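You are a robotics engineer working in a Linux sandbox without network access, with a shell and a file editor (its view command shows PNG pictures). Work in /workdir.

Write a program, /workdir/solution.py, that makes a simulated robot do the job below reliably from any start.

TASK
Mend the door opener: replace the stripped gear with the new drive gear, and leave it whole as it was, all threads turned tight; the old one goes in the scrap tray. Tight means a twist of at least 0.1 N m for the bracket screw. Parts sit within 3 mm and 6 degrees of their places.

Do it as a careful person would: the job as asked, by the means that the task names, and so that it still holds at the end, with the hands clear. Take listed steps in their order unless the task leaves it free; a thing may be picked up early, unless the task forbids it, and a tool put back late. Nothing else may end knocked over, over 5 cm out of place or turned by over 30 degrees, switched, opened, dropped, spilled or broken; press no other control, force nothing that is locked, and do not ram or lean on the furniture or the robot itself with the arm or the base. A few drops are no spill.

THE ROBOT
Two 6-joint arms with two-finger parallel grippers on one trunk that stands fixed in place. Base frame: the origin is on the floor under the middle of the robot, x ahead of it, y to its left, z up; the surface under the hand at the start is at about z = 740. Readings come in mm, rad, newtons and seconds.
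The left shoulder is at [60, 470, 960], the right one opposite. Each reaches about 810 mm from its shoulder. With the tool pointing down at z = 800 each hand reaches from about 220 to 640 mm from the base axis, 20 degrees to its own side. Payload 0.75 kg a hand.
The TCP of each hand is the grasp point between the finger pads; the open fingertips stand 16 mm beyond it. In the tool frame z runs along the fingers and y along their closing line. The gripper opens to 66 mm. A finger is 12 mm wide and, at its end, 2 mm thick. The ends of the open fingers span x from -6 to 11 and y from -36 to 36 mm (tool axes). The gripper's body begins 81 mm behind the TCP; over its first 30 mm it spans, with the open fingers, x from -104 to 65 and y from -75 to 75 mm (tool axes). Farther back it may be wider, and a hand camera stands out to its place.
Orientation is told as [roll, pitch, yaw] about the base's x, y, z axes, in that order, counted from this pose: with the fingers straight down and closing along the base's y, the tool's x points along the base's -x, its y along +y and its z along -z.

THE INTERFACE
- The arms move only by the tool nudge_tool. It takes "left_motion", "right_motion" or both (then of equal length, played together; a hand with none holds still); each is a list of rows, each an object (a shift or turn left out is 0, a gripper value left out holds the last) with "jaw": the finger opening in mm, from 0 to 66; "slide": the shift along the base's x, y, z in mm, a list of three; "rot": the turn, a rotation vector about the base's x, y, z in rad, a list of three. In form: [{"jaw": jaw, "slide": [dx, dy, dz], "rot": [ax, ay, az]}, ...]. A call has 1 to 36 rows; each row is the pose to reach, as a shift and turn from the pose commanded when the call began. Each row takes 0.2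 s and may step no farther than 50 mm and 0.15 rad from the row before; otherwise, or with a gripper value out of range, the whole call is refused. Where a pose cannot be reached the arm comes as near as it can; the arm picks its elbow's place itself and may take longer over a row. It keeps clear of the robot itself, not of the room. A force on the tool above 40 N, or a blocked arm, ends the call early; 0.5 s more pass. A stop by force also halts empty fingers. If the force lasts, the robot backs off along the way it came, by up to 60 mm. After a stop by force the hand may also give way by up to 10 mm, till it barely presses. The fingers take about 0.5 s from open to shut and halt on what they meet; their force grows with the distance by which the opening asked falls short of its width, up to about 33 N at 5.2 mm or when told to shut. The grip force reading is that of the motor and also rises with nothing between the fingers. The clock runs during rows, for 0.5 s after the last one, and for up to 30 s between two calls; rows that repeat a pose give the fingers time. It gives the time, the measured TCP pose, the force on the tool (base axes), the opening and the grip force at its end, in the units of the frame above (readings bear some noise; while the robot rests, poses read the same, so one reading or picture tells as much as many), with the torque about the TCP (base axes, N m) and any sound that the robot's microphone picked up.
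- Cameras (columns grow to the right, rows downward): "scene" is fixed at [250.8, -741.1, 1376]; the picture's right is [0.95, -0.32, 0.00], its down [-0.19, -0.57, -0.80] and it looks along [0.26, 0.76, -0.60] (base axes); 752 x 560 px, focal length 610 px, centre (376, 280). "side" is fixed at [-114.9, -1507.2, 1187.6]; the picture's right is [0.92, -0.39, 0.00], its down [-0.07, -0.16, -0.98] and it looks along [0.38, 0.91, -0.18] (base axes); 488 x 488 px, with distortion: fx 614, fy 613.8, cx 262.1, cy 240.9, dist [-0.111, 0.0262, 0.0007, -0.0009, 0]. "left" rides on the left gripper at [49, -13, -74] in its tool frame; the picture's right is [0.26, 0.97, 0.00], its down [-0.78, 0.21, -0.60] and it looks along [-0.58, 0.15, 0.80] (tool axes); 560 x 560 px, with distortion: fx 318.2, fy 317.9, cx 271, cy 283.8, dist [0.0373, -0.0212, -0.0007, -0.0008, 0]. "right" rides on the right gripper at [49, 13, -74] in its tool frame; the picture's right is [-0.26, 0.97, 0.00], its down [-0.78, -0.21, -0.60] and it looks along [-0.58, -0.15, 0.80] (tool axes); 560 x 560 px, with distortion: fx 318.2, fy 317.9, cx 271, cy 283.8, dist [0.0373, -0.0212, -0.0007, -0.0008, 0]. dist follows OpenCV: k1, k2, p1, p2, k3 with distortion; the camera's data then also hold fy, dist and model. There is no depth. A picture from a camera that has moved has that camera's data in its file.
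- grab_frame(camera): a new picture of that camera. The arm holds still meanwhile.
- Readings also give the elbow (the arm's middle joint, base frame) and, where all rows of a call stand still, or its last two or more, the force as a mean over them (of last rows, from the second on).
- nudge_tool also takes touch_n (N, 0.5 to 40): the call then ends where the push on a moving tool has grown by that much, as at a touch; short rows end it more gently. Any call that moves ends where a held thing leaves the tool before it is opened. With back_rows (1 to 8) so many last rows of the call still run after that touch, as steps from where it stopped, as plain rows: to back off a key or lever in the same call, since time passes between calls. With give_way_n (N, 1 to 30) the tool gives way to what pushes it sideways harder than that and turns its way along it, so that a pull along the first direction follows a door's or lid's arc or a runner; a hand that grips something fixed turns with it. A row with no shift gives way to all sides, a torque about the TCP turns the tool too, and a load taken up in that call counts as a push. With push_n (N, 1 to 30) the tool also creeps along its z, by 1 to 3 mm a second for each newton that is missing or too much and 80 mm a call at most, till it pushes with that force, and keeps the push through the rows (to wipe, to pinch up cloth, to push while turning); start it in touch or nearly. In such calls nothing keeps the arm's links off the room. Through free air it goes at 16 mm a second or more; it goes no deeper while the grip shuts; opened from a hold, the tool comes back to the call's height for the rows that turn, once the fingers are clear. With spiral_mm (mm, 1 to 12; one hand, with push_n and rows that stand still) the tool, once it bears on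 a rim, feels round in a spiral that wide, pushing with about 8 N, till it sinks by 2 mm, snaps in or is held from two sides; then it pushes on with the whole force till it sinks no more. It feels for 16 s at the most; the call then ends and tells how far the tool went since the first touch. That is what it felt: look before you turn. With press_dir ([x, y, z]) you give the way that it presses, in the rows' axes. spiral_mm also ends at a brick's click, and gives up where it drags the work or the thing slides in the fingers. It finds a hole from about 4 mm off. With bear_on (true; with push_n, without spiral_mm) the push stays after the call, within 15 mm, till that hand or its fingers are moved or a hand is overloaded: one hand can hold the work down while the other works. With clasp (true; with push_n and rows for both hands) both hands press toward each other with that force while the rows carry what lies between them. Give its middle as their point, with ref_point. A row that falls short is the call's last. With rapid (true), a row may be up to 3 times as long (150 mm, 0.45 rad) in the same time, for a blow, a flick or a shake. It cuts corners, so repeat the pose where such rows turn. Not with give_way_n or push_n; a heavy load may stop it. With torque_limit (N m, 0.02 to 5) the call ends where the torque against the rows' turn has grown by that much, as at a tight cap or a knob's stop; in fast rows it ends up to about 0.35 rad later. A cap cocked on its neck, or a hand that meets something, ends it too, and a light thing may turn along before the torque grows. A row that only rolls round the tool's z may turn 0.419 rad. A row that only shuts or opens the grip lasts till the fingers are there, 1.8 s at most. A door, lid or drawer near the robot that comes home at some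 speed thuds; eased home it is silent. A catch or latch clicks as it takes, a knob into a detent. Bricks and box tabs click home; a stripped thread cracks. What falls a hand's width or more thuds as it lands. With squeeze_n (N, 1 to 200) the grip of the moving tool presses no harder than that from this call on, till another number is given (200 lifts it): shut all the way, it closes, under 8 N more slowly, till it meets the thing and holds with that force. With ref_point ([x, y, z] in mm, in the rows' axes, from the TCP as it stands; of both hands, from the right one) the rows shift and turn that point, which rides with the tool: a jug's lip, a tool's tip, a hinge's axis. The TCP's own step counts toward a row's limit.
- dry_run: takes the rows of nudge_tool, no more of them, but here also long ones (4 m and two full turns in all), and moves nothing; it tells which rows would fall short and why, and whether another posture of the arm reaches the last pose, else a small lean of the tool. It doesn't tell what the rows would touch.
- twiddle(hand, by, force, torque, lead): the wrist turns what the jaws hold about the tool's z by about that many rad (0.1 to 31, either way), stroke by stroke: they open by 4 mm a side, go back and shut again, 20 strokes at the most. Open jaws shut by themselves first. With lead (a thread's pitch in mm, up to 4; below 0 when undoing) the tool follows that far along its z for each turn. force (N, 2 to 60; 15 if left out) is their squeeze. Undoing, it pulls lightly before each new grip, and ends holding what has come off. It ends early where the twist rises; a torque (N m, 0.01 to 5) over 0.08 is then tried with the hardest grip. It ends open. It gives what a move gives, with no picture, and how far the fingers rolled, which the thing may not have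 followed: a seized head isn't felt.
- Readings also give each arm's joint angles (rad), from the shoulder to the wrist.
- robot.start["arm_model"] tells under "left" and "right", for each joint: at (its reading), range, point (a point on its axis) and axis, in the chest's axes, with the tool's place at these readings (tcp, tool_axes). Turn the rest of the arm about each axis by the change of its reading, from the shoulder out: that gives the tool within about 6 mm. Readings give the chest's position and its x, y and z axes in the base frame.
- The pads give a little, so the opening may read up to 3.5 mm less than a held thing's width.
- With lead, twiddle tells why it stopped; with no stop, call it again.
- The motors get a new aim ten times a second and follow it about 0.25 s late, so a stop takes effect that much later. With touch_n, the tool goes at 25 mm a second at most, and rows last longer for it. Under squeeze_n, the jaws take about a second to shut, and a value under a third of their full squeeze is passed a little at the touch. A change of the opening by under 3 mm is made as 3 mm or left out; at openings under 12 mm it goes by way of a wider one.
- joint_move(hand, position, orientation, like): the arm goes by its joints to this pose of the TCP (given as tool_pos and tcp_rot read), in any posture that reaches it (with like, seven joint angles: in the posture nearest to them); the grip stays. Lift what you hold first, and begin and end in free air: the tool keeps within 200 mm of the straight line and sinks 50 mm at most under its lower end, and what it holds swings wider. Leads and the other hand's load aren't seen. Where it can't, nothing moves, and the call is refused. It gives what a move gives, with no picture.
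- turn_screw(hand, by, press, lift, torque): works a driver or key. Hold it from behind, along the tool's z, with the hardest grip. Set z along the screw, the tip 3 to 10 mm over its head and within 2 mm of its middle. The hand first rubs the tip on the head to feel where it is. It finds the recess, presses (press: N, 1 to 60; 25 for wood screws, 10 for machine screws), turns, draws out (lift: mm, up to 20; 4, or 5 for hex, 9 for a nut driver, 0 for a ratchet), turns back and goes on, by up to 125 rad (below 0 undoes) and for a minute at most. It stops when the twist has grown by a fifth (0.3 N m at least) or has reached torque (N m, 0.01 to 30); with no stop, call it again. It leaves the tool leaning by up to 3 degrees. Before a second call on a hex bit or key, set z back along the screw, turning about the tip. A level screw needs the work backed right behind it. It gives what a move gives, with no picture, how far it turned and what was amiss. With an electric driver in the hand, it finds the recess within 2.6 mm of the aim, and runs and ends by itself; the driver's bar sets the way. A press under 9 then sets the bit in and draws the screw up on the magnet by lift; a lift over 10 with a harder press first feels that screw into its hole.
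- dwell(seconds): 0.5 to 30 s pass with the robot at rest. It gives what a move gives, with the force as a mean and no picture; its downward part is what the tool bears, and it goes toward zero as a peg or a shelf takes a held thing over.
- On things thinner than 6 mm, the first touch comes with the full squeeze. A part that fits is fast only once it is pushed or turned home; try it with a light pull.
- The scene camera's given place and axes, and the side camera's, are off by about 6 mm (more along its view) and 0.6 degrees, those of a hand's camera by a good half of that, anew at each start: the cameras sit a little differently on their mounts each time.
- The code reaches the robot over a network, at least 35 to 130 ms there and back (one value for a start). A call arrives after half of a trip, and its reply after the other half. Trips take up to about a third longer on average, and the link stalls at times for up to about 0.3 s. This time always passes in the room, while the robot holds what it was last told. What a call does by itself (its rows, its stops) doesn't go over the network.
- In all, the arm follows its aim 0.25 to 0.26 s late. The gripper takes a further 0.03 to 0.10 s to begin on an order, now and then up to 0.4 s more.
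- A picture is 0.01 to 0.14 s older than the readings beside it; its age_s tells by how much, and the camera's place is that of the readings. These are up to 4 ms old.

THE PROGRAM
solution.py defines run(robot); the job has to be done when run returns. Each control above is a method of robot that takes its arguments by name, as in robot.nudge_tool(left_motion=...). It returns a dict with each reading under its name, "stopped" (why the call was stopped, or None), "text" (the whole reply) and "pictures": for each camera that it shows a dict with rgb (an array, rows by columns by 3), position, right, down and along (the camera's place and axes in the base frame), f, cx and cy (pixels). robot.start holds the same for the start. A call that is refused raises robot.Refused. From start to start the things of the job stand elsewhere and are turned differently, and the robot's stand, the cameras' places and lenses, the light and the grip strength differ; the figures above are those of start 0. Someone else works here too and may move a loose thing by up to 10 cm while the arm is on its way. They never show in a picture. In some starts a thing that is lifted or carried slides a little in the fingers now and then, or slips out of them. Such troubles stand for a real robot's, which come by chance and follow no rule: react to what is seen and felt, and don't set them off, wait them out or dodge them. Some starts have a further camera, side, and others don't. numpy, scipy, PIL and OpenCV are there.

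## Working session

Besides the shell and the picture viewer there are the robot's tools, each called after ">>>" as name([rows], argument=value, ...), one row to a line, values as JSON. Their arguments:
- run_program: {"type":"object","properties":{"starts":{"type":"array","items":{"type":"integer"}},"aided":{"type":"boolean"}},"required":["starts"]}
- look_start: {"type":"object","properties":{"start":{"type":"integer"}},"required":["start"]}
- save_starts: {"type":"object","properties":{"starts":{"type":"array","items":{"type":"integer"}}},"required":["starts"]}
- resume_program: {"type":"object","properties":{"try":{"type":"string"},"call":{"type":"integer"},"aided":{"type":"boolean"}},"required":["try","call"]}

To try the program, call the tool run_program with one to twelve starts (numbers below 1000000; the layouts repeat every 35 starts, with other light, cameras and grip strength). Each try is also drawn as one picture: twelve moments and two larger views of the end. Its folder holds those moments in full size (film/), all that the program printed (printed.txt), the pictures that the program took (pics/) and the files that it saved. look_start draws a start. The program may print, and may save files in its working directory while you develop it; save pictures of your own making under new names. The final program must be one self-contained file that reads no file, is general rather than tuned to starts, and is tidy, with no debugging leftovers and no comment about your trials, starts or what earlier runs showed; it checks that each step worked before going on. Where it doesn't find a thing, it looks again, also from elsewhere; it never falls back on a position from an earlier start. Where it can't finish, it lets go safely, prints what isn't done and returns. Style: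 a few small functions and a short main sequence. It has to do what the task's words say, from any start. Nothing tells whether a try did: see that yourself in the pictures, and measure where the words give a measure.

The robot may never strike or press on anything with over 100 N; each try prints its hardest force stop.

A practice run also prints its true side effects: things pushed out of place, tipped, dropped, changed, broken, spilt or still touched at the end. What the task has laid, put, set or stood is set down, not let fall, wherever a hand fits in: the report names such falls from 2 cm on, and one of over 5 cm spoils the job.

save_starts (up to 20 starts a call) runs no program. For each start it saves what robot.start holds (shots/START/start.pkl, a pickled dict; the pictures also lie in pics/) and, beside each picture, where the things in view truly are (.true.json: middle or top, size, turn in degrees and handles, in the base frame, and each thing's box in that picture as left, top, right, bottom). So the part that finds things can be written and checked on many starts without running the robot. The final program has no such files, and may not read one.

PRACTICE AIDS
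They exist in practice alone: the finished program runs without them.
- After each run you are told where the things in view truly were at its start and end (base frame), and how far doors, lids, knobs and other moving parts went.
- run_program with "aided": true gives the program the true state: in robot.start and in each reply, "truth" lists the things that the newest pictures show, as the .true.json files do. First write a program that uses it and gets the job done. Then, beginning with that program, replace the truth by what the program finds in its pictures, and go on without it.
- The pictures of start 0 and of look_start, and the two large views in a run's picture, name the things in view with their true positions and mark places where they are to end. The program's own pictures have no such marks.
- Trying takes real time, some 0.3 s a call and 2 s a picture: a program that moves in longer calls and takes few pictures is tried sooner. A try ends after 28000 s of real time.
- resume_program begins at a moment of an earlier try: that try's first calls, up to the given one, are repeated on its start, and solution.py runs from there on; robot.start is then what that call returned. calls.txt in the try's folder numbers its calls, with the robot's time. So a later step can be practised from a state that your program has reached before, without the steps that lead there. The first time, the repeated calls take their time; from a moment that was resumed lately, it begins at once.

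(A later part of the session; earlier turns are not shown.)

```bash
cd /workdir/dev; cat p/e_move.py p/f_carry.py
```

```text
# ---------------------------------------------------------------- choosing a grip and a place

def stance(arm, part, grip, T, any_yaw):
    """The cost of holding a part at T with this grip, and the part's pose at the best yaw."""
    bench, best = arm.bench, (np.inf, T)
    ahead = heading(T[:3, 3] - arm.shoulder) - heading(-grip[:, 0])
    lift = TABLE + 130 - T[2, 3] if bench.on_shaft(T) else 40
    for option in [spun(T, ahead + yaw) for yaw in sorted(np.arange(-5, 6) * .35, key=abs)] if any_yaw else [T]:
        hand = option @ grip
        cost = 50 * lean(hand) + 4 * arm.twist(hand) ** 2 + .3 * max(norm(arm.stretch(hand)) - 565, 0)
        if cost < best[0] and abs(arm.twist(hand)) < 2.3 and norm(arm.stretch(raised(hand, lift))) < arm.REACH:
            room = min(arm.room(hand, False), arm.room(raised(hand, lift), False))
            if not bench.on_shaft(T) and not part.round:
                room = min(room, bench.distance(apply(option, part.bulk - UP * 15), part, bench.sprocket).min() - 8)
            best = min(best, (cost + 2 * max(15 - room, 0) + 6 * max(3 - room, 0), option), key=first)
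    return best


def holds(bench, part, goal=None):
    """Ways to hold a part where it is, or at a goal: the cost, the arm, the grip and the part's pose."""
    if goal is None and part.T is None:
        return [(0, bench.holder(), part.grip, None)]
    pairs = [(bench.holder(), part.grip)] if part.T is None else itertools.product(bench.arms, part.grips())
    T, any_yaw = (part.T, part.round) if goal is None else (goal, part.round or not bench.on_shaft(goal))
    return [(cost, arm, grip, P) for arm, grip in pairs for cost, P in [stance(arm, part, grip, T, any_yaw)]]


def free_spot(bench, part, *trips):
    """The cost and pose of the best bare place for the part.

    Each further trip to that place names a part, its height there, and the holds at the trip's other end.
    """
    inside = 2 * cv2.distanceTransform(bench.table.astype(np.uint8), cv2.DIST_L2, 3)[::6, ::6].ravel()
    P = np.c_[MAP[::6, ::6].reshape(-1, 2), np.full(len(inside), TABLE)]
    P = P[(inside > 42) & (bench.distance(P, part) > part.patch[0] / 2 + 20)]
    trips = [(thing, z, sorted(ways, key=first)) for thing, z, ways in [(part, 0, holds(bench, part)), *trips]]
    best = 1e5, None
    for p in sorted(P, key=lambda p: norm(p - bench.opener.T[:3, 3])):
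        away = p - bench.opener.T[:3, 3]
        cost = norm(away) / 12 + max(away[0], 0) / 6 + sum(ways[0][0] for _, _, ways in trips)
        for thing, z, ways in trips:
            extra = np.inf
            for there, arm, grip, _ in ways:
                if there < ways[0][0] + min(extra, best[0] - cost, 30):
                    extra = min(extra, there - ways[0][0] + stance(arm, thing, grip, level(p + UP * z), True)[0])
            cost += min(extra, 1e6)
        best = min(best, (cost, level(p)), key=first)
    say('free spot', part.name, best[0], None if best[1] is None else best[1][:3, 3])  #D
    return best


def choose(bench, part, goal):
    """The arm, the grip and the part's two poses for one trip to the goal, or to a stop on the way."""
    def cheapest(goal):
        return min(((a[0] + b[0], *a[1:], b[3]) for a, b in zip(holds(bench, part), holds(bench, part, goal))), key=first)

    cost, *way = cheapest(goal)
    if part.round and part.T is None and (cost > 90 or part.misses % 3 == 0):
        cost, *way = cheapest(bare_place(bench, part))
    elif part.round and part.T is not None and cost > 50:
        relay, stop = free_spot(bench, part, (part, 0, holds(bench, part, goal)))
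        if relay < cost - 10 and norm((stop - part.T)[:3, 3]) > 30:
            cost, *way = cheapest(stop)
    say('choose', part.name, way[0].name, 'cost', cost, 'tilt', np.degrees(lean(way[1])), *[f'{T[:3, 3].round()} {way[0].twist(T @ way[1]):.2f} {way[0].clearance(T @ way[1], False):.0f}' for T in way[2:] if T is not None])  #D
    if cost == np.inf:
        raise Failed(f'the {part.name} is out of reach')
    return way


def bare_place(bench, part, *riders):
    """A place on the table for a part, where the riders can later be laid on it."""
    _, place = free_spot(bench, part, *((rider, part.height, holds(bench, rider)) for rider in riders))
    if place is None:
        raise Failed(f'there is no room for the {part.name}')
    return place
# ---------------------------------------------------------------- moving a part

SHAFT_TOP, LEDGES = 114.5, (0, 18, 50, 82)
SHIFTS = [(0, 0, 0), (0, 0, 0), (1.5, 0, 0), (-1.5, 0, 0), (0, 1.5, 0), (0, -1.5, 0)]


def spot_aslant(view, part, near, least):
    T, good = part.aslant(view, near)
    say('aslant', part.name, T[:3, 3], np.degrees(lean(T)), good)  #D
    if good > least:
        part.T = T
    return good > least


def spot(arm, part):
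    """Look for the part close to where it should be, and note its place. Tells whether it was seen."""
    view, bench = arm.view(), arm.bench
    if bench.on_shaft(part.T):
        T, good = part.fit(view, part.T, (2, 2, 3), (.01, .01), (5, 3, 2, 2))
        say('spot on shaft', part.name, gap_to(part.T, T)[:3], np.degrees(gap_to(part.T, T)[3:]), good); tell(bench, part.name)  #D
        return view.located and good > .45 and norm(gap_to(part.T, T)[:3]) < 4
    T, good = part.search(view, part.T[2, 3], part.T, 130)
    say('spot', part.name, gap_to(part.T, T)[:3], np.degrees(gap_to(part.T, T)[3:]), good); tell(bench, part.name)  #D
    if good > .48:
        part.T = flat(T)
    return part.fell and spot_aslant(view, part, flat(T), max(good + .12, .6)) or good > .48


def confirm(arm, thing):
    """Make sure that a thing is still about where it was. If not, find it and start over."""
    was = thing.T
    if not spot(arm, thing):
        if not arm.bench.on_shaft(was):
            arm.bench.find(thing)
        raise Missed(f'the {thing.name} is not where it was')
    if norm((thing.T - was)[:3, 3]) > 20 or abs(lean(thing.T) - lean(was)) > .15:
        raise Missed(f'the {thing.name} has moved')


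def let_go(arm, place):
    part = arm.load
    arm.jaw(min(part.width + 20, 64))
    arm.load, part.T, part.fell = None, place, False
    arm.go(arm.over(arm.true(), 40), 12, free=False)


def take(arm, part, grip, start):
    """Pinch the part and lift it clear."""
    arm.jaw(min(part.width + 24, 64), 1)
    arm.travel(arm.over(start @ grip, 40))
    confirm(arm, part)
    start = spun(part.T, heading(start[:, 0])) if part.round else part.T
    arm.settle(arm.over(start @ grip), 2)
    arm.go(raised(start @ grip, 2), 8)
    arm.settle(start @ grip, 1.3)
    arm.jaw(0, 3, squeeze_n=200)
    say('pinched', part.name, gap_to(start @ grip, arm.true())[:3], arm.get('finger_gap'), arm.get('ft_force'))  #D
    arm.load, part.grip, part.held, part.places, part.T = part, grip, inv(arm.true()) @ start, [start], None
    part.held[1, 3] = 0
    if not arm.ease(raised(arm.over(start @ grip), 4), 1):
        arm.ease(start @ grip, -1)
        let_go(arm, start)
        raise Stuck(f'the {part.name} does not come up')


def in_hand(arm, part):
    """Note how the part sits in the fingers now."""
    view, tool = arm.view(of_load=True), arm.true()
    axes = turn(UP * heading(np.cross(tool[:3, 1], UP)))
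    T, good = part.fit(view, tool @ part.held, (3, .7, 3), (.01, .07), axes=axes, height=part.pinch)
    say('in hand', part.name, gap_to(part.held, inv(tool) @ T)[:3], np.degrees(gap_to(part.held, inv(tool) @ T)[3:]), good, 'at', T[:3, 3], arm.get('finger_gap')); tell(arm.bench, part.name)  #D
    if good > .45:
        part.held = inv(tool) @ T
    arm.check_grip()


def peek(arm, goal, base):
    """Look past the load at the thing that it is to go on. Gives the goal as seen from there."""
    def fault(T):
        view = arm.masked(T, part)
        return norm(T - above) / 400 - view.shows(lay(view, base.edges, was)[1]).mean() - min(arm.room(T), 15) / 30

    part, was = arm.load, base.T
    above = raised(arm.over(goal @ part.grip), base.standoff)
    poses = [above @ pose((x, y, 0)) for x in (0, 30, 70, 110) for y in (-110, -80, -55, 55, 80, 110)]
    arm.travel(sorted(poses, key=fault)[part.misses % 4])
    say('peek', (inv(above) @ arm.true())[:3, 3], fault(arm.true()))  #D
    if base is arm.bench.opener:
        arm.view()
    else:
        confirm(arm, base)
    return pose((base.T - was)[:3, 3]) @ goal


def put(arm, part, goal):
    """Bring the held part over the goal, lower it until it rests, and let go."""
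    bench, hand = arm.bench, goal @ part.grip
    arm.travel(arm.over(hand))
    part.places.insert(0, goal)
    bench.heard = ''
    in_hand(arm, part)
    hand = pose(goal[:3, 3] - (hand @ part.held)[:3, 3]) @ hand
    arm.settle(arm.over(hand), 2)
    if bench.on_shaft(goal):
        arm.land(part.held[:3, 3], apply(bench.opener.T, UP * SHAFT_TOP) + SHIFTS[part.misses % 6], 5, 7)
    arm.ease(hand, -1)
    snaps = part is bench.cap and bench.on_shaft(goal)
    arm.press(25 if snaps else 7)
    say('pressed', gap_to(hand, arm.true())[:3], arm.get('ft_force'))  #D
    if arm.true()[2, 3] > hand[2, 3] + 9 or snaps and 'snap' not in bench.heard:
        arm.go(arm.over(hand), 8, free=False)
        raise Missed(f'the {part.name} does not go down')
    let_go(arm, goal)
    confirm(arm, part)


def move(bench, part, goal, base=None):
    """Move a part to the goal, which may lie on another thing, in one trip or more."""
    for _ in range(3):
        arm, grip, start, end = choose(bench, part, goal)
        if start is not None:
            take(arm, part, grip, start)
        arrives = norm((end - goal)[:3, 3]) < 1
        put(arm, part, peek(arm, end, base) if arrives and base else end)
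        if arrives:
            return
    raise Failed(f'the {part.name} could not be moved')


def track(arm, part):
    """Find a part that has fallen: in its place, caught aslant on the shaft, or wherever it has come to lie."""
    bench, part.fell = arm.bench, True
    top = raised(bench.opener.T, SHAFT_TOP - 8)
    for place in part.places:
        shaft = bench.on_shaft(place)
        part.T = bench.seat(part) if shaft else place
        arm.travel(arm.over(level((top if shaft else place)[:3, 3], heading(place[:, 0])) @ part.grip, 40))
        if spot(arm, part) or shaft and spot_aslant(arm.view(), part, top, .6):
            return
    bench.find(part, heights=LEDGES)


def recover(bench):
    """After a miss: see where a lost load has gone, and fit the working arm to the opener afresh."""
    arm = bench.working
    part = arm.load
    if part:
        part.misses += 1
    if part and not arm.holds():
        arm.load = None
        arm.go(raised(arm.true(), 25), free=False)
        arm.jaw(64)
        if part is bench.driver:
            part.T = bench.block.T @ HOLSTER
        else:
            track(arm, part)
    if bench.opener.T is not None:
        orient(bench, arm)
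```

```bash
cd /workdir/dev; cat p/g_screws.py p/h_driver.py p/y_main.py p/z_run.py; cat p/harness.py; cat mp.py
```

```text
# ---------------------------------------------------------------- turning a screw by hand

RISE, PITCH, STROKE = 6, 1, 2.8


def leaning(arm, p, angle):
    """The pose with the fingertips at p and the wrist at that angle, leaning outward no more than the reach needs."""
    poses = [pose(p, pointing(heading(p - arm.shoulder), tilt)) for tilt in np.arange(0, .3, .01)]
    T = next((T for T in poses if norm(arm.stretch(T @ pose(-UP * TIPS))) < 584), poses[-1])
    return T @ level((0, 0, 0), angle) @ pose(-TIPS)


def head_height(arm, seated):
    """How far a screw's head stands over its seat, as seen from two sides."""
    arm.jaw(30, 1)
    arm.go(leaning(arm, seated + UP * 25, arm.wrist()), free=False)
    for angles in ((-1.3, 1.3), (.8, -.8)):
        T, doubt, seen = pose(seated + UP * RISE / 2), spread(1, 1, 4, .01, .01, .01), 0
        for angle in angles:
            arm.roll(angle - arm.wrist())
            view = arm.view()
            T, good, doubt = fit(view, HEAD, T, T[:3, 3], doubt, reaches=(8, 5, 3, 2, 2))
            seen += view.located * good
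            say('  head', T[:3, 3] - seated, good, view.located); tell(arm.bench, 'bracket screw')  #D
        if seen > 1.4:
            return T[2, 3] - seated[2]
    raise Missed('a screw is not in its hole')


def stroke(arm, p, way):
    """Pinch a head with the fingertips at p and roll it, lightly inward if way is 1. Tells whether the pinch held."""
    arm.jaw(21, 1)
    arm.go(leaning(arm, p + UP * 16, arm.wrist()), free=False)
    arm.roll(-way * STROKE - arm.wrist())
    arm.go(leaning(arm, p + UP * 8, arm.wrist()), free=False)
    for _ in range(3):
        arm.land(TIPS, p, 4.5, 2, .8)
        if apply(arm.true(), TIPS)[2] < p[2] + 1.8:
            break
    a = apply(arm.true(), TIPS) - p  #D
    arm.roll(way * STROKE - arm.wrist(), wait=4, sink=3, jaw=0, squeeze_n=20 if way > 0 else 200)
    say('  stroke', a, apply(arm.true(), TIPS) - p, arm.get('ft_force'), arm.get('finger_gap'))  #D
    if arm.get('finger_gap') < 8:
        arm.go(raised(arm.true(), 12), free=False)
    return arm.get('finger_gap') > 8


def spin(bench, name, way):
    """Run a screw in to its seat (way 1) or out of its thread (way -1) with the fingers.

    The head's height halfway tells how many strokes are left; one more is added to be sure.
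    """
    seated = apply(bench.opener.T, SCREWS[name])
    arm, finished = bench.nearest(pose(seated)), False
    arm.jaw(30, 1)
    arm.travel(leaning(arm, seated + UP * 25, 0))
    arm.view()
    for _ in range(10):
        height = head_height(arm, seated)
        left = max(height if way > 0 else RISE - height, 0)
        if left < 1.2 and finished:
            return
        strokes = 4 if left > 4.5 else int(left / PITCH * np.pi / STROKE) + 2
        held = all(stroke(arm, seated - UP, way) for _ in range(strokes))
        finished = left <= 4.5 and (held or way > 0)
    raise Failed(f'the {name} screw does not turn')
# ---------------------------------------------------------------- tightening with the screwdriver

HANDLE, BIT, SLANT, SWEEP, TIGHT = 132, 4.5, .43, .9, .3


def sight_driver(arm):
    """Look down on the block and note its place. Gives the screwdriver's axis if it stands there as expected."""
    block, driver = arm.bench.block, arm.bench.driver
    ahead, was = heading(driver.T[:3, 3] - arm.shoulder), block.T
    arm.travel(arm.within_reach(pose(driver.T[:3, 3] + UP * 255, pointing(ahead)) @ pose((30, 0, 0))))
    view = arm.view()
    T, good = block.search(view, TABLE, block.T, 130)
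    say('block', gap_to(block.T, T)[:3], good); tell(arm.bench, 'screw block', 'screwdriver')  #D
    if good > .55:
        block.T = flat(T)
    else:
        arm.bench.find(block)
    driver.T = block.T @ HOLSTER
    ends = [P[:3, 3] - driver.T[:3, 3] for P in view.patches(yellow, driver.T[2, 3] + 195, (34, 34))]
    axis = min(ends, key=norm, default=np.full(3, 99))
    say('driver', axis)  #D
    if good < .55 or norm((block.T - was)[:2, 3]) > 25 or norm(axis[:2]) > 18:
        raise Missed('the screwdriver was not seen standing in its block')
    return axis


def take_driver(bench):
    """Draw the screwdriver out of its block, with the hand tilted against it."""
    arm, driver = bench.nearest(bench.driver.T), bench.driver
    arm.jaw(64, 1)
    axis, ahead = sight_driver(arm), heading(driver.T[:3, 3] - arm.shoulder)
    square = (heading(driver.T[:, 0]) - ahead + np.pi / 4) % (np.pi / 2) - np.pi / 4
    driver.T = pose(driver.T[:3, 3], turn(np.cross(UP, axis / norm(axis))) @ turn(UP * (ahead + square)))
    grip = pose(UP * HANDLE, pointing(0, SLANT)) @ pose((-2, 0, 0))
    hand = driver.T @ grip
    arm.go(raised(hand, 115))
    arm.go(hand, 12)
    arm.settle(hand, 1.5)
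    arm.jaw(0, 3, squeeze_n=200)
    say('pinched', gap_to(hand, arm.true())[:3], arm.get('finger_gap'), arm.get('ft_force'))  #D
    driver.grip, driver.held = grip, inv(raised(grip, (arm.true() - hand)[2, 3]))
    arm.load, driver.places, driver.T = driver, [driver.T], None
    arm.go(raised(hand, 85), 8, free=False)
    say('lifted', gap_to(hand, arm.true())[:3], arm.get('finger_gap'), arm.get('ft_force'))  #D
    arm.check_grip()


def dark_tip(views, u, span=36):
    """The upper end of the narrow patch near the pixel u that is dark in all these views, if there is one."""
    x, y = np.maximum(u - span, 0).astype(int)
    light = np.max([view.rgb[y:y + 2 * span, x:x + 2 * span, :3].max(2) for view in views], 0)
    sharp, soft = (cv2.GaussianBlur(light, (0, 0), sigma) for sigma in (1, 3))
    around = cv2.morphologyEx(soft, cv2.MORPH_CLOSE, np.ones((21, 21)))
    at = np.unravel_index(np.argmin(soft / around), soft.shape)
    _, labels = cv2.connectedComponents((sharp < .7 * sharp[at] + .3 * around[at]).astype(np.uint8))
    patch = np.argwhere(labels == labels[at])[:, ::-1]
    end = patch[patch[:, 1] < patch[0, 1] + 12]
    say('dark', end.mean(0) + (x, y), np.ptp(patch, axis=0), soft[at] / around[at])  #D
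    return end.mean(0) + (x, y) if np.ptp(end[:, 0]) < 17 and end[0, 1] > max(at[0] - 12, 0) and soft[at] < .8 * around[at] else None


def hover(arm, T):
    """Hold the screwdriver at the pose T and note how it sits in the fingers. Gives the last view."""
    driver, views = arm.load, []
    for shift in (14, 0, -14, 0):
        arm.travel(arm.within_reach(T @ pose((abs(shift) / 2, shift, abs(shift))) @ inv(driver.held), 2))
        views.append(arm.view())
        now, eye = arm.true() @ driver.held, views[-1].T[:3, 3]
        pinch, bit = apply(arm.true(), (2, 0, 0)), apply(now, UP * BIT)
        u = None if shift else dark_tip(views, views[-1].project(bit))
        if u is not None:
            ray = views[-1].ray(u)
            axis = pinch - eye - ray * ((bit - eye) @ now[:3, 2]) / (ray @ now[:3, 2])
            driver.held = inv(arm.true()) @ pose(pinch, turn(np.cross(now[:3, 2], axis / norm(axis)))) @ pose(-pinch) @ now
            say('tip', driver.held[:3, 3], (arm.true() @ driver.held)[:3, 3]); tell(arm.bench, 'screwdriver')  #D
            return views[-1]
    raise Missed('the tip of the screwdriver was not seen')


def pinpoint(view, E, p):
    """Where the view shows the small round mark E that should lie at the point p."""
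    T, good, _ = best_fit(fit(view, E, pose(p), p, spread(4, 4, .1, .01, .01, .01), guess, (5, 3, 2, 2))
                          for guess in sweep(view, E, pose(p), 15, 2, 2) + [pose(p)])
    say('pinpoint', T[:3, 3] - p, good)  #D
    return T[:3, 3] if good > .6 else p


def driving(arm, head, angle, height):
    """The screwdriver's pose over a head, leaning outward no more than the arm's reach needs."""
    for tilt in np.arange(0, .33, .01):
        T = pose(head, pointing(heading(head - arm.shoulder), tilt) @ DOWN) @ level((0, 0, 0), angle)
        if norm(arm.stretch(T @ inv(arm.load.held))) < 592:
            break
    return T @ pose((.4 * min(height, 0), 0, height))


def drive(arm, head):
    """Swing the hand round the tip that bears on a head. Tells whether the screw came tight."""
    driver, twists, trim = arm.load, [0], np.zeros(3)
    for angle in np.linspace(SWEEP, -SWEEP, 17):
        T = driving(arm, head + trim, angle, -10)
        arm.go(T @ inv(driver.held), free=False)
        arm.check_grip()
        trim[:2] += .4 * (head - (arm.true() @ driver.held)[:3, 3])[:2]
        twists.append(arm.get('moment') @ T[:3, 2])
        say('  sweep', angle, (arm.true() @ driver.held)[:3, 3] - head, arm.get('ft_force') @ T[:3, :3], twists[-1], [t['yaw'] for t in DEV.get('truth', []) if t['name'] == 'bracket screw' and abs(t['centre'][1] - head[1]) < 30])  #D
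        tight = min(twists[-2:]) > TIGHT or twists[-1] > 1.5 * TIGHT
        if tight:
            break
    arm.go(driving(arm, head, angle + .08, 20) @ inv(driver.held), 6, free=False)
    return tight


def tighten(bench, name):
    """Tighten a screw with the screwdriver."""
    if not bench.holder():
        take_driver(bench)
    arm, driver, place = bench.holder(), bench.driver, apply(bench.opener.T, SCREWS[name])
    for shift in 3 * SHIFTS:
        view = hover(arm, driving(arm, apply(bench.opener.T, SCREWS['right']), SWEEP, 22))
        if name != 'right':
            arm.travel(driving(arm, place, SWEEP, 22) @ inv(driver.held))
            view = arm.view()
        head = pinpoint(view, HEAD, place) + shift
        say('lean', lean(driving(arm, head, SWEEP, 0)), lean(driving(arm, head, 0, 0)))  #D
        arm.go(driving(arm, head, SWEEP, 14) @ inv(driver.held))
        arm.land(driver.held[:3, 3], head, 4.5, 4)
        if drive(arm, head):
            return
    raise Failed(f'the {name} screw does not come tight')


def stand_driver(arm):
    """Lower the screwdriver into its hole and let go."""
    block, driver = arm.bench.block, arm.load
    yaw = heading(driver.places[0][:, 0])
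    view = hover(arm, level(apply(block.T @ HOLSTER, UP * 92), yaw) @ pose((-24 - 8 * driver.misses, 12, 0)))
    T, good = best_fit(block.fit(view, guess, (5, 5, 2), (.01, .01)) for guess in [block.T, *sweep(view, block.edges, block.T, 60)])
    say('block', gap_to(block.T, T)[:3], good)  #D
    if good < .45:
        raise Missed('the screwdriver block was not seen')
    block.T = flat(T)
    hole = pinpoint(view, HOLE, apply(block.T @ HOLSTER, UP * 65))
    hand = level(hole - UP * 65, yaw) @ inv(driver.held)
    arm.go(raised(hand, 82))
    arm.land(driver.held[:3, 3], hole + SHIFTS[driver.misses % 6], 6, 8)
    arm.ease(hand, -1)
    arm.press(5)
    say('stood', gap_to(hand, arm.true())[:3], arm.get('ft_force'))  #D
    if not -10 < arm.true()[2, 3] - hand[2, 3] < 15:
        arm.go(raised(hand, 90), 8, free=False)
        raise Missed('the screwdriver does not go into its block')
    arm.jaw(60)
    arm.load, driver.T = None, hand @ driver.held
    arm.go(raised(arm.true(), 115), 15, free=False)


def return_driver(bench):
    if bench.holder():
        stand_driver(bench.holder())
    sight_driver(bench.working)
# ---------------------------------------------------------------- the job

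def park(bench, part, *riders):
    move(bench, part, bare_place(bench, part, *riders))


def lay_on(bench, part, base, height):
    move(bench, part, raised(base.T, height), base)


def take_off_bracket(bench):
    """Lay the bracket on the parked sprocket, so that its screws hang free. If they still hold it, undo them further."""
    try:
        lay_on(bench, bench.bracket, bench.sprocket, bench.sprocket.height)
    except Stuck:
        for name in SCREWS:
            spin(bench, name, -1)
        raise


def refit(bench, part):
    lay_on(bench, part, bench.opener, part.seat)


def go_home(bench):
    for arm in bench.arms:
        arm.travel_alone(arm.home)


def attempt(bench, action, *arguments):
    """Do one step, and start it over after a miss."""
    for tries_left in range(6, -1, -1):
        try:
            if tries_left < 6:
                recover(bench)
            return action(bench, *arguments)
        except (Missed, bench.robot.Refused) as trouble:
            say('MISSED', trouble)  #D
            if not tries_left:
                raise Failed(trouble) from trouble


def plan(bench):
    return [('find the things', survey),
            ('take off the cap', park, bench.cap),
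            ('take off the sprocket', park, bench.sprocket, bench.bracket),
            ('undo the left screw', spin, 'left', -1),
            ('undo the right screw', spin, 'right', -1),
            ('take off the bracket', take_off_bracket),
            ('put the stripped gear in the tray', lay_on, bench.old, bench.tray, 4),
            ('fit the new gear', refit, bench.new),
            ('put the bracket back', refit, bench.bracket),
            ('run in the right screw', spin, 'right', 1),
            ('run in the left screw', spin, 'left', 1),
            ('tighten the right screw', tighten, 'right'),
            ('tighten the left screw', tighten, 'left'),
            ('put the screwdriver back', return_driver),
            ('put the sprocket back', refit, bench.sprocket),
            ('put the cap back', refit, bench.cap),
            ('clear the hands', go_home)]
def give_up(bench):
    """Set down what is held, and take the hands clear."""
    arm = bench.holder()
    try:
        if arm and arm.load is bench.driver:
            attempt(bench, return_driver)
        elif arm:
            attempt(bench, park, arm.load)
        go_home(bench)
    except (Failed, bench.robot.Refused) as trouble:
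        print(f'The hands are not clear: {trouble}')


def run(robot):
    bench = Bench(robot)
    steps = plan(bench)
    for done, (_, action, *arguments) in enumerate(steps):
        try:
            attempt(bench, action, *arguments)
        except Failed as trouble:
            print(f'Stopped: {trouble}. Not done:', ', '.join(text for text, *_ in steps[done:]))
            return give_up(bench)
    print('The new gear is in, and the opener is whole again.')


# ---- development harness
import zlib, base64, pickle, traceback, time
np.set_printoptions(precision=2, suppress=True, linewidth=220)
DEV = {}


def say(*a):
    a = ['%4d %5.0f' % (DEV['n'], DEV['bench'].now['clock']), *[('%.2f' % x if isinstance(x, float) else x) for x in a]]
    print(*a, file=open('say.txt', 'a'))
    if str(a[1]).startswith(('## end', '## FAIL')):
        print(*a)


def tell(bench, *names):
    """truth as the newest reply has it"""
    for t in DEV.get('truth', []):
        if any(n in t['name'] for n in names):
            say('   *', t['name'], t.get('centre'), t.get('yaw'), t.get('tilt'))


def run(robot):
    import copy
    states, log, notes = {}, [], []
    DEV['n'] = 0

    def keep(step):
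        b = DEV['bench']
        robot_, b.robot = b.robot, None
        now, b.now = b.now, {k: v for k, v in b.now.items() if k not in ('pictures', 'truth', 'text', 'arm_model')}
        if step >= 0 or DEV['n'] not in states:
            states[DEV['n']] = zlib.compress(pickle.dumps((step, DEV['n'], dump(b))))
        b.robot, b.now = robot_, now

    def dump(b):
        things = {k: {a: getattr(t, a) for a in ('T', 'held', 'grip', 'places', 'misses', 'fell') if hasattr(t, a)} for k, t in b.things.items()}
        arms = [{k: v for k, v in a.__dict__.items() if k not in ('bench', 'load', 'picture')} for a in b.arms]
        loads = [[k for k, t in b.things.items() if t is a.load] for a in b.arms]
        return things, arms, loads, np.packbits(b.table), b.now

    plain = Bench.call

    def call(self, name, **kw):
        keep(-1)
        DEV['n'] += 1
        reply = plain(self, name, **kw)
        if 'truth' in reply:
            DEV['truth'] = reply['truth']
        log.append((DEV['n'], name, kw, {k: v for k, v in reply.items() if k != 'pictures'}))
        return reply

    def note(self, arm, view):
        pic = dict(rgb=cv2.imencode('.png', view.rgb[..., :3].astype(np.uint8))[1], f=view.f, c=view.c, dist=view.dist, T=view.T,
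                   hidden=np.packbits(view.hidden))
        notes.append(dict(n=DEV['n'], cam=arm.name if arm else 'scene', pic=pic, tool=arm.true() if arm else None,
                          gap=arm.get('finger_gap') if arm else None, truth=DEV.get('truth'),
                          things={k: (t.T, t.held) for k, t in self.things.items()}))
    Bench.call, Bench.note = call, note
    plain_send = Arm.send
    rng = np.random.default_rng([int(abs(robot.start['left_tool_pos'][0]) * 10), int(abs(robot.start['right_tool_pos'][1]) * 10), DROP[3] if DROP else 0])
    DEV['rows'] = rng.integers(DROP[1], DROP[2]) if DROP else 1e9

    def send(self, steps, jaw=None, **options):
        if self.load and DROP and DEV.get('step') == DROP[0] and DEV['rows'] >= 0 and self.true()[2, 3] > DROP[4]:
            k = DEV['rows']
            DEV['rows'] -= len(steps)
            if DEV['rows'] < 0:
                steps = (list(steps) + [steps[-1]] * 3)[:k + 3]
                rows = [dict(slide=d[:3].tolist(), rot=d[3:].tolist(), **({'jaw': self.load.width + 4} if i >= k else {})) for i, d in enumerate(steps)]
                self.bench.call('nudge_tool', **{self.name + '_motion': rows})
                self.bench.call('nudge_tool', **{self.name + '_motion': [dict(jaw=0)] * 3})
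                self.sync()
                self.bench.picture('scene')
                say('DROPPED', self.load.name, 'at', self.true()[:3, 3] - self.bench.opener.T[:3, 3], [(t['name'], (t['centre'] - self.bench.opener.T[:3, 3]).round(), t.get('tilt')) for t in DEV.get('truth', []) if self.load.name.split()[-1] in t['name'] and t.get('centre')])
                self.bench.scene()
                return False
        return plain_send(self, steps, jaw, **options)
    Arm.send = send
    first = 0
    if STATE:
        first, DEV['n'], (things, arms, loads, table, now) = pickle.loads(zlib.decompress(base64.b64decode(STATE)))
        init, Arm.__init__ = Arm.__init__, lambda self, bench, name: None
        bench = Bench(robot)
        for k, d in things.items():
            bench.things[k].__dict__.update(d)
        for a, d, load in zip(bench.arms, arms, loads):
            a.__dict__.update(d, bench=bench, load=bench.things[load[0]] if load else None)
        bench.table = np.unpackbits(table)[:bench.table.size].reshape(bench.table.shape).astype(bool)
        if 'left_tool_pos' not in bench.now:
            bench.now = now
    else:
        bench = Bench(robot)
    DEV['bench'] = bench
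    k = first
    try:
        steps = plan(bench)
        for k, (text, action, *args) in enumerate(steps):
            if 0 <= first <= k < LAST and (not ONLY or k in ONLY):
                DEV['step'] = k
                keep(k)
                say('##', k, text)
                t0 = time.process_time()
                attempt(bench, action, *args)
        k = min(LAST, len(steps))
        if first >= 0: keep(k)
        say('## end', k, 'cpu', time.process_time())
        if 'extra' in globals():
            extra(bench)
    except Exception:
        print(traceback.format_exc().splitlines()[-1]); say(traceback.format_exc())
        say('## FAILED in', k)
    finally:
        pickle.dump(log, open('log.pkl', 'wb'))
        pickle.dump(notes, open('notes.pkl', 'wb'))
        pickle.dump(states, open('states.pkl', 'wb'))
"""mp.py [last=N] [from=RUN:START:STEP|cCALL] [x=extra] [final] [only=0,1,2] [drop=STEP,ROWMIN,ROWMAX,SEED,ZMIN]"""
import zlib,sys,pickle,base64,glob,re
o=dict(a.split('=') if '=' in a else (a,1) for a in sys.argv[1:]); state=None
src='\n\n'.join(open(f).read().rstrip('\n')+'\n' for f in sorted(glob.glob('/workdir/dev/p/[a-y]_*.py')))
if 'final' in o:
    src=''.join(l for l in src.splitlines(True) if not l.rstrip().endswith('#D'))+'\n\n'+open('/workdir/dev/p/z_run.py').read()
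else:
    if 'from' in o:
        r,st,k=o['from'].split(':'); d=glob.glob(f'/workdir/runs/{int(r):03d}_start{st}')[0]
        n,s=[(n,s) for n,s in pickle.load(open(d+'/states.pkl','rb')).items() if (n==int(k[1:]) if k[0]=='c' else pickle.loads(zlib.decompress(s))[0]==int(k))][0]
        state=base64.b64encode(s if k[0]!='c' and 'step' not in o else zlib.compress(pickle.dumps((int(o.get('step',-1)),*pickle.loads(zlib.decompress(s))[1:])))).decode(); print('resume',d.split('/')[-1],'call',n)
    if 'x' in o: src+='\n\n'+open(f"/workdir/dev/{o['x']}.py").read()
    src+=open('/workdir/dev/p/harness.py').read()+f"\nSTATE = {state!r}\nLAST = {o.get('last',99)}\nONLY = [{o.get('only','')}]\nDROP = [{o.get('drop','')}]\n"
open(o.get('out','/workdir/solution.py'),'w').write(src); compile(src,'s','exec')
```

```bash
cd /workdir/dev; cp -r p p_068; python3 mp.py; cat sm.py; cat dr.sh
```

```text
"""sm.py run : summary of troubles"""
import sys,glob,re,itertools
for r in sys.argv[1:]:
  r,*only=r.split(':')
  for d in sorted(glob.glob(f'/workdir/runs/{int(r):03d}_*')):
    if only and d.split('start')[-1] not in only: continue
    L=open(d+'/say.txt').read().splitlines(); step=''; out=[]; rocks={}; sweeps=0; lost=0
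    for l in L:
        w=l.split()
        if len(w)<3: continue
        if w[2]=='##': step=w[3]
        if w[2]=='rock': rocks[step]=rocks.get(step,0)+1
        if w[2]=='lean': sweeps+=1
        if w[2]=='STOPPED' and 'left the tool' in l and step in ('9','10'): continue
        if w[2]=='MISSED': out.append((step,w[0],' '.join(w[3:])[:60]))
        if w[2]=='STOPPED': out.append((step,w[0],'SLIP' if 'left the tool' in l else 'FORCE' if 'force on' in l else 'STOP '+' '.join(w[3:])[:60]))
        if 'Failed' in w[0] or 'Error' in w[0]: out.append((step,'',l[:120].replace('<run_path>.','')))
    print(d.split('/')[-1],' '.join(L[-1].split()[2:5]),'rocks',' '.join(f'{k}:{v}' for k,v in rocks.items()),'sweeps',sweeps)
    t=[f'[{k[0]}] {g[0][1]} {k[1]}'+(f' x{len(g)}' if len(g)>1 else '') for k,g in ((k,list(g)) for k,g in itertools.groupby(out,lambda o:(o[0],o[2])))]
    t and print('    '+'; '.join(t))
for f in /workdir/runs/$(printf %03d $1)_*/say.txt; do echo -n "$(basename $(dirname $f)) "; grep -h DROPPED $f | sed 's/  */ /g; s/array//g' | cut -c1-150 | tr '\n' ' '; echo; done; python3 sm.py $1
```

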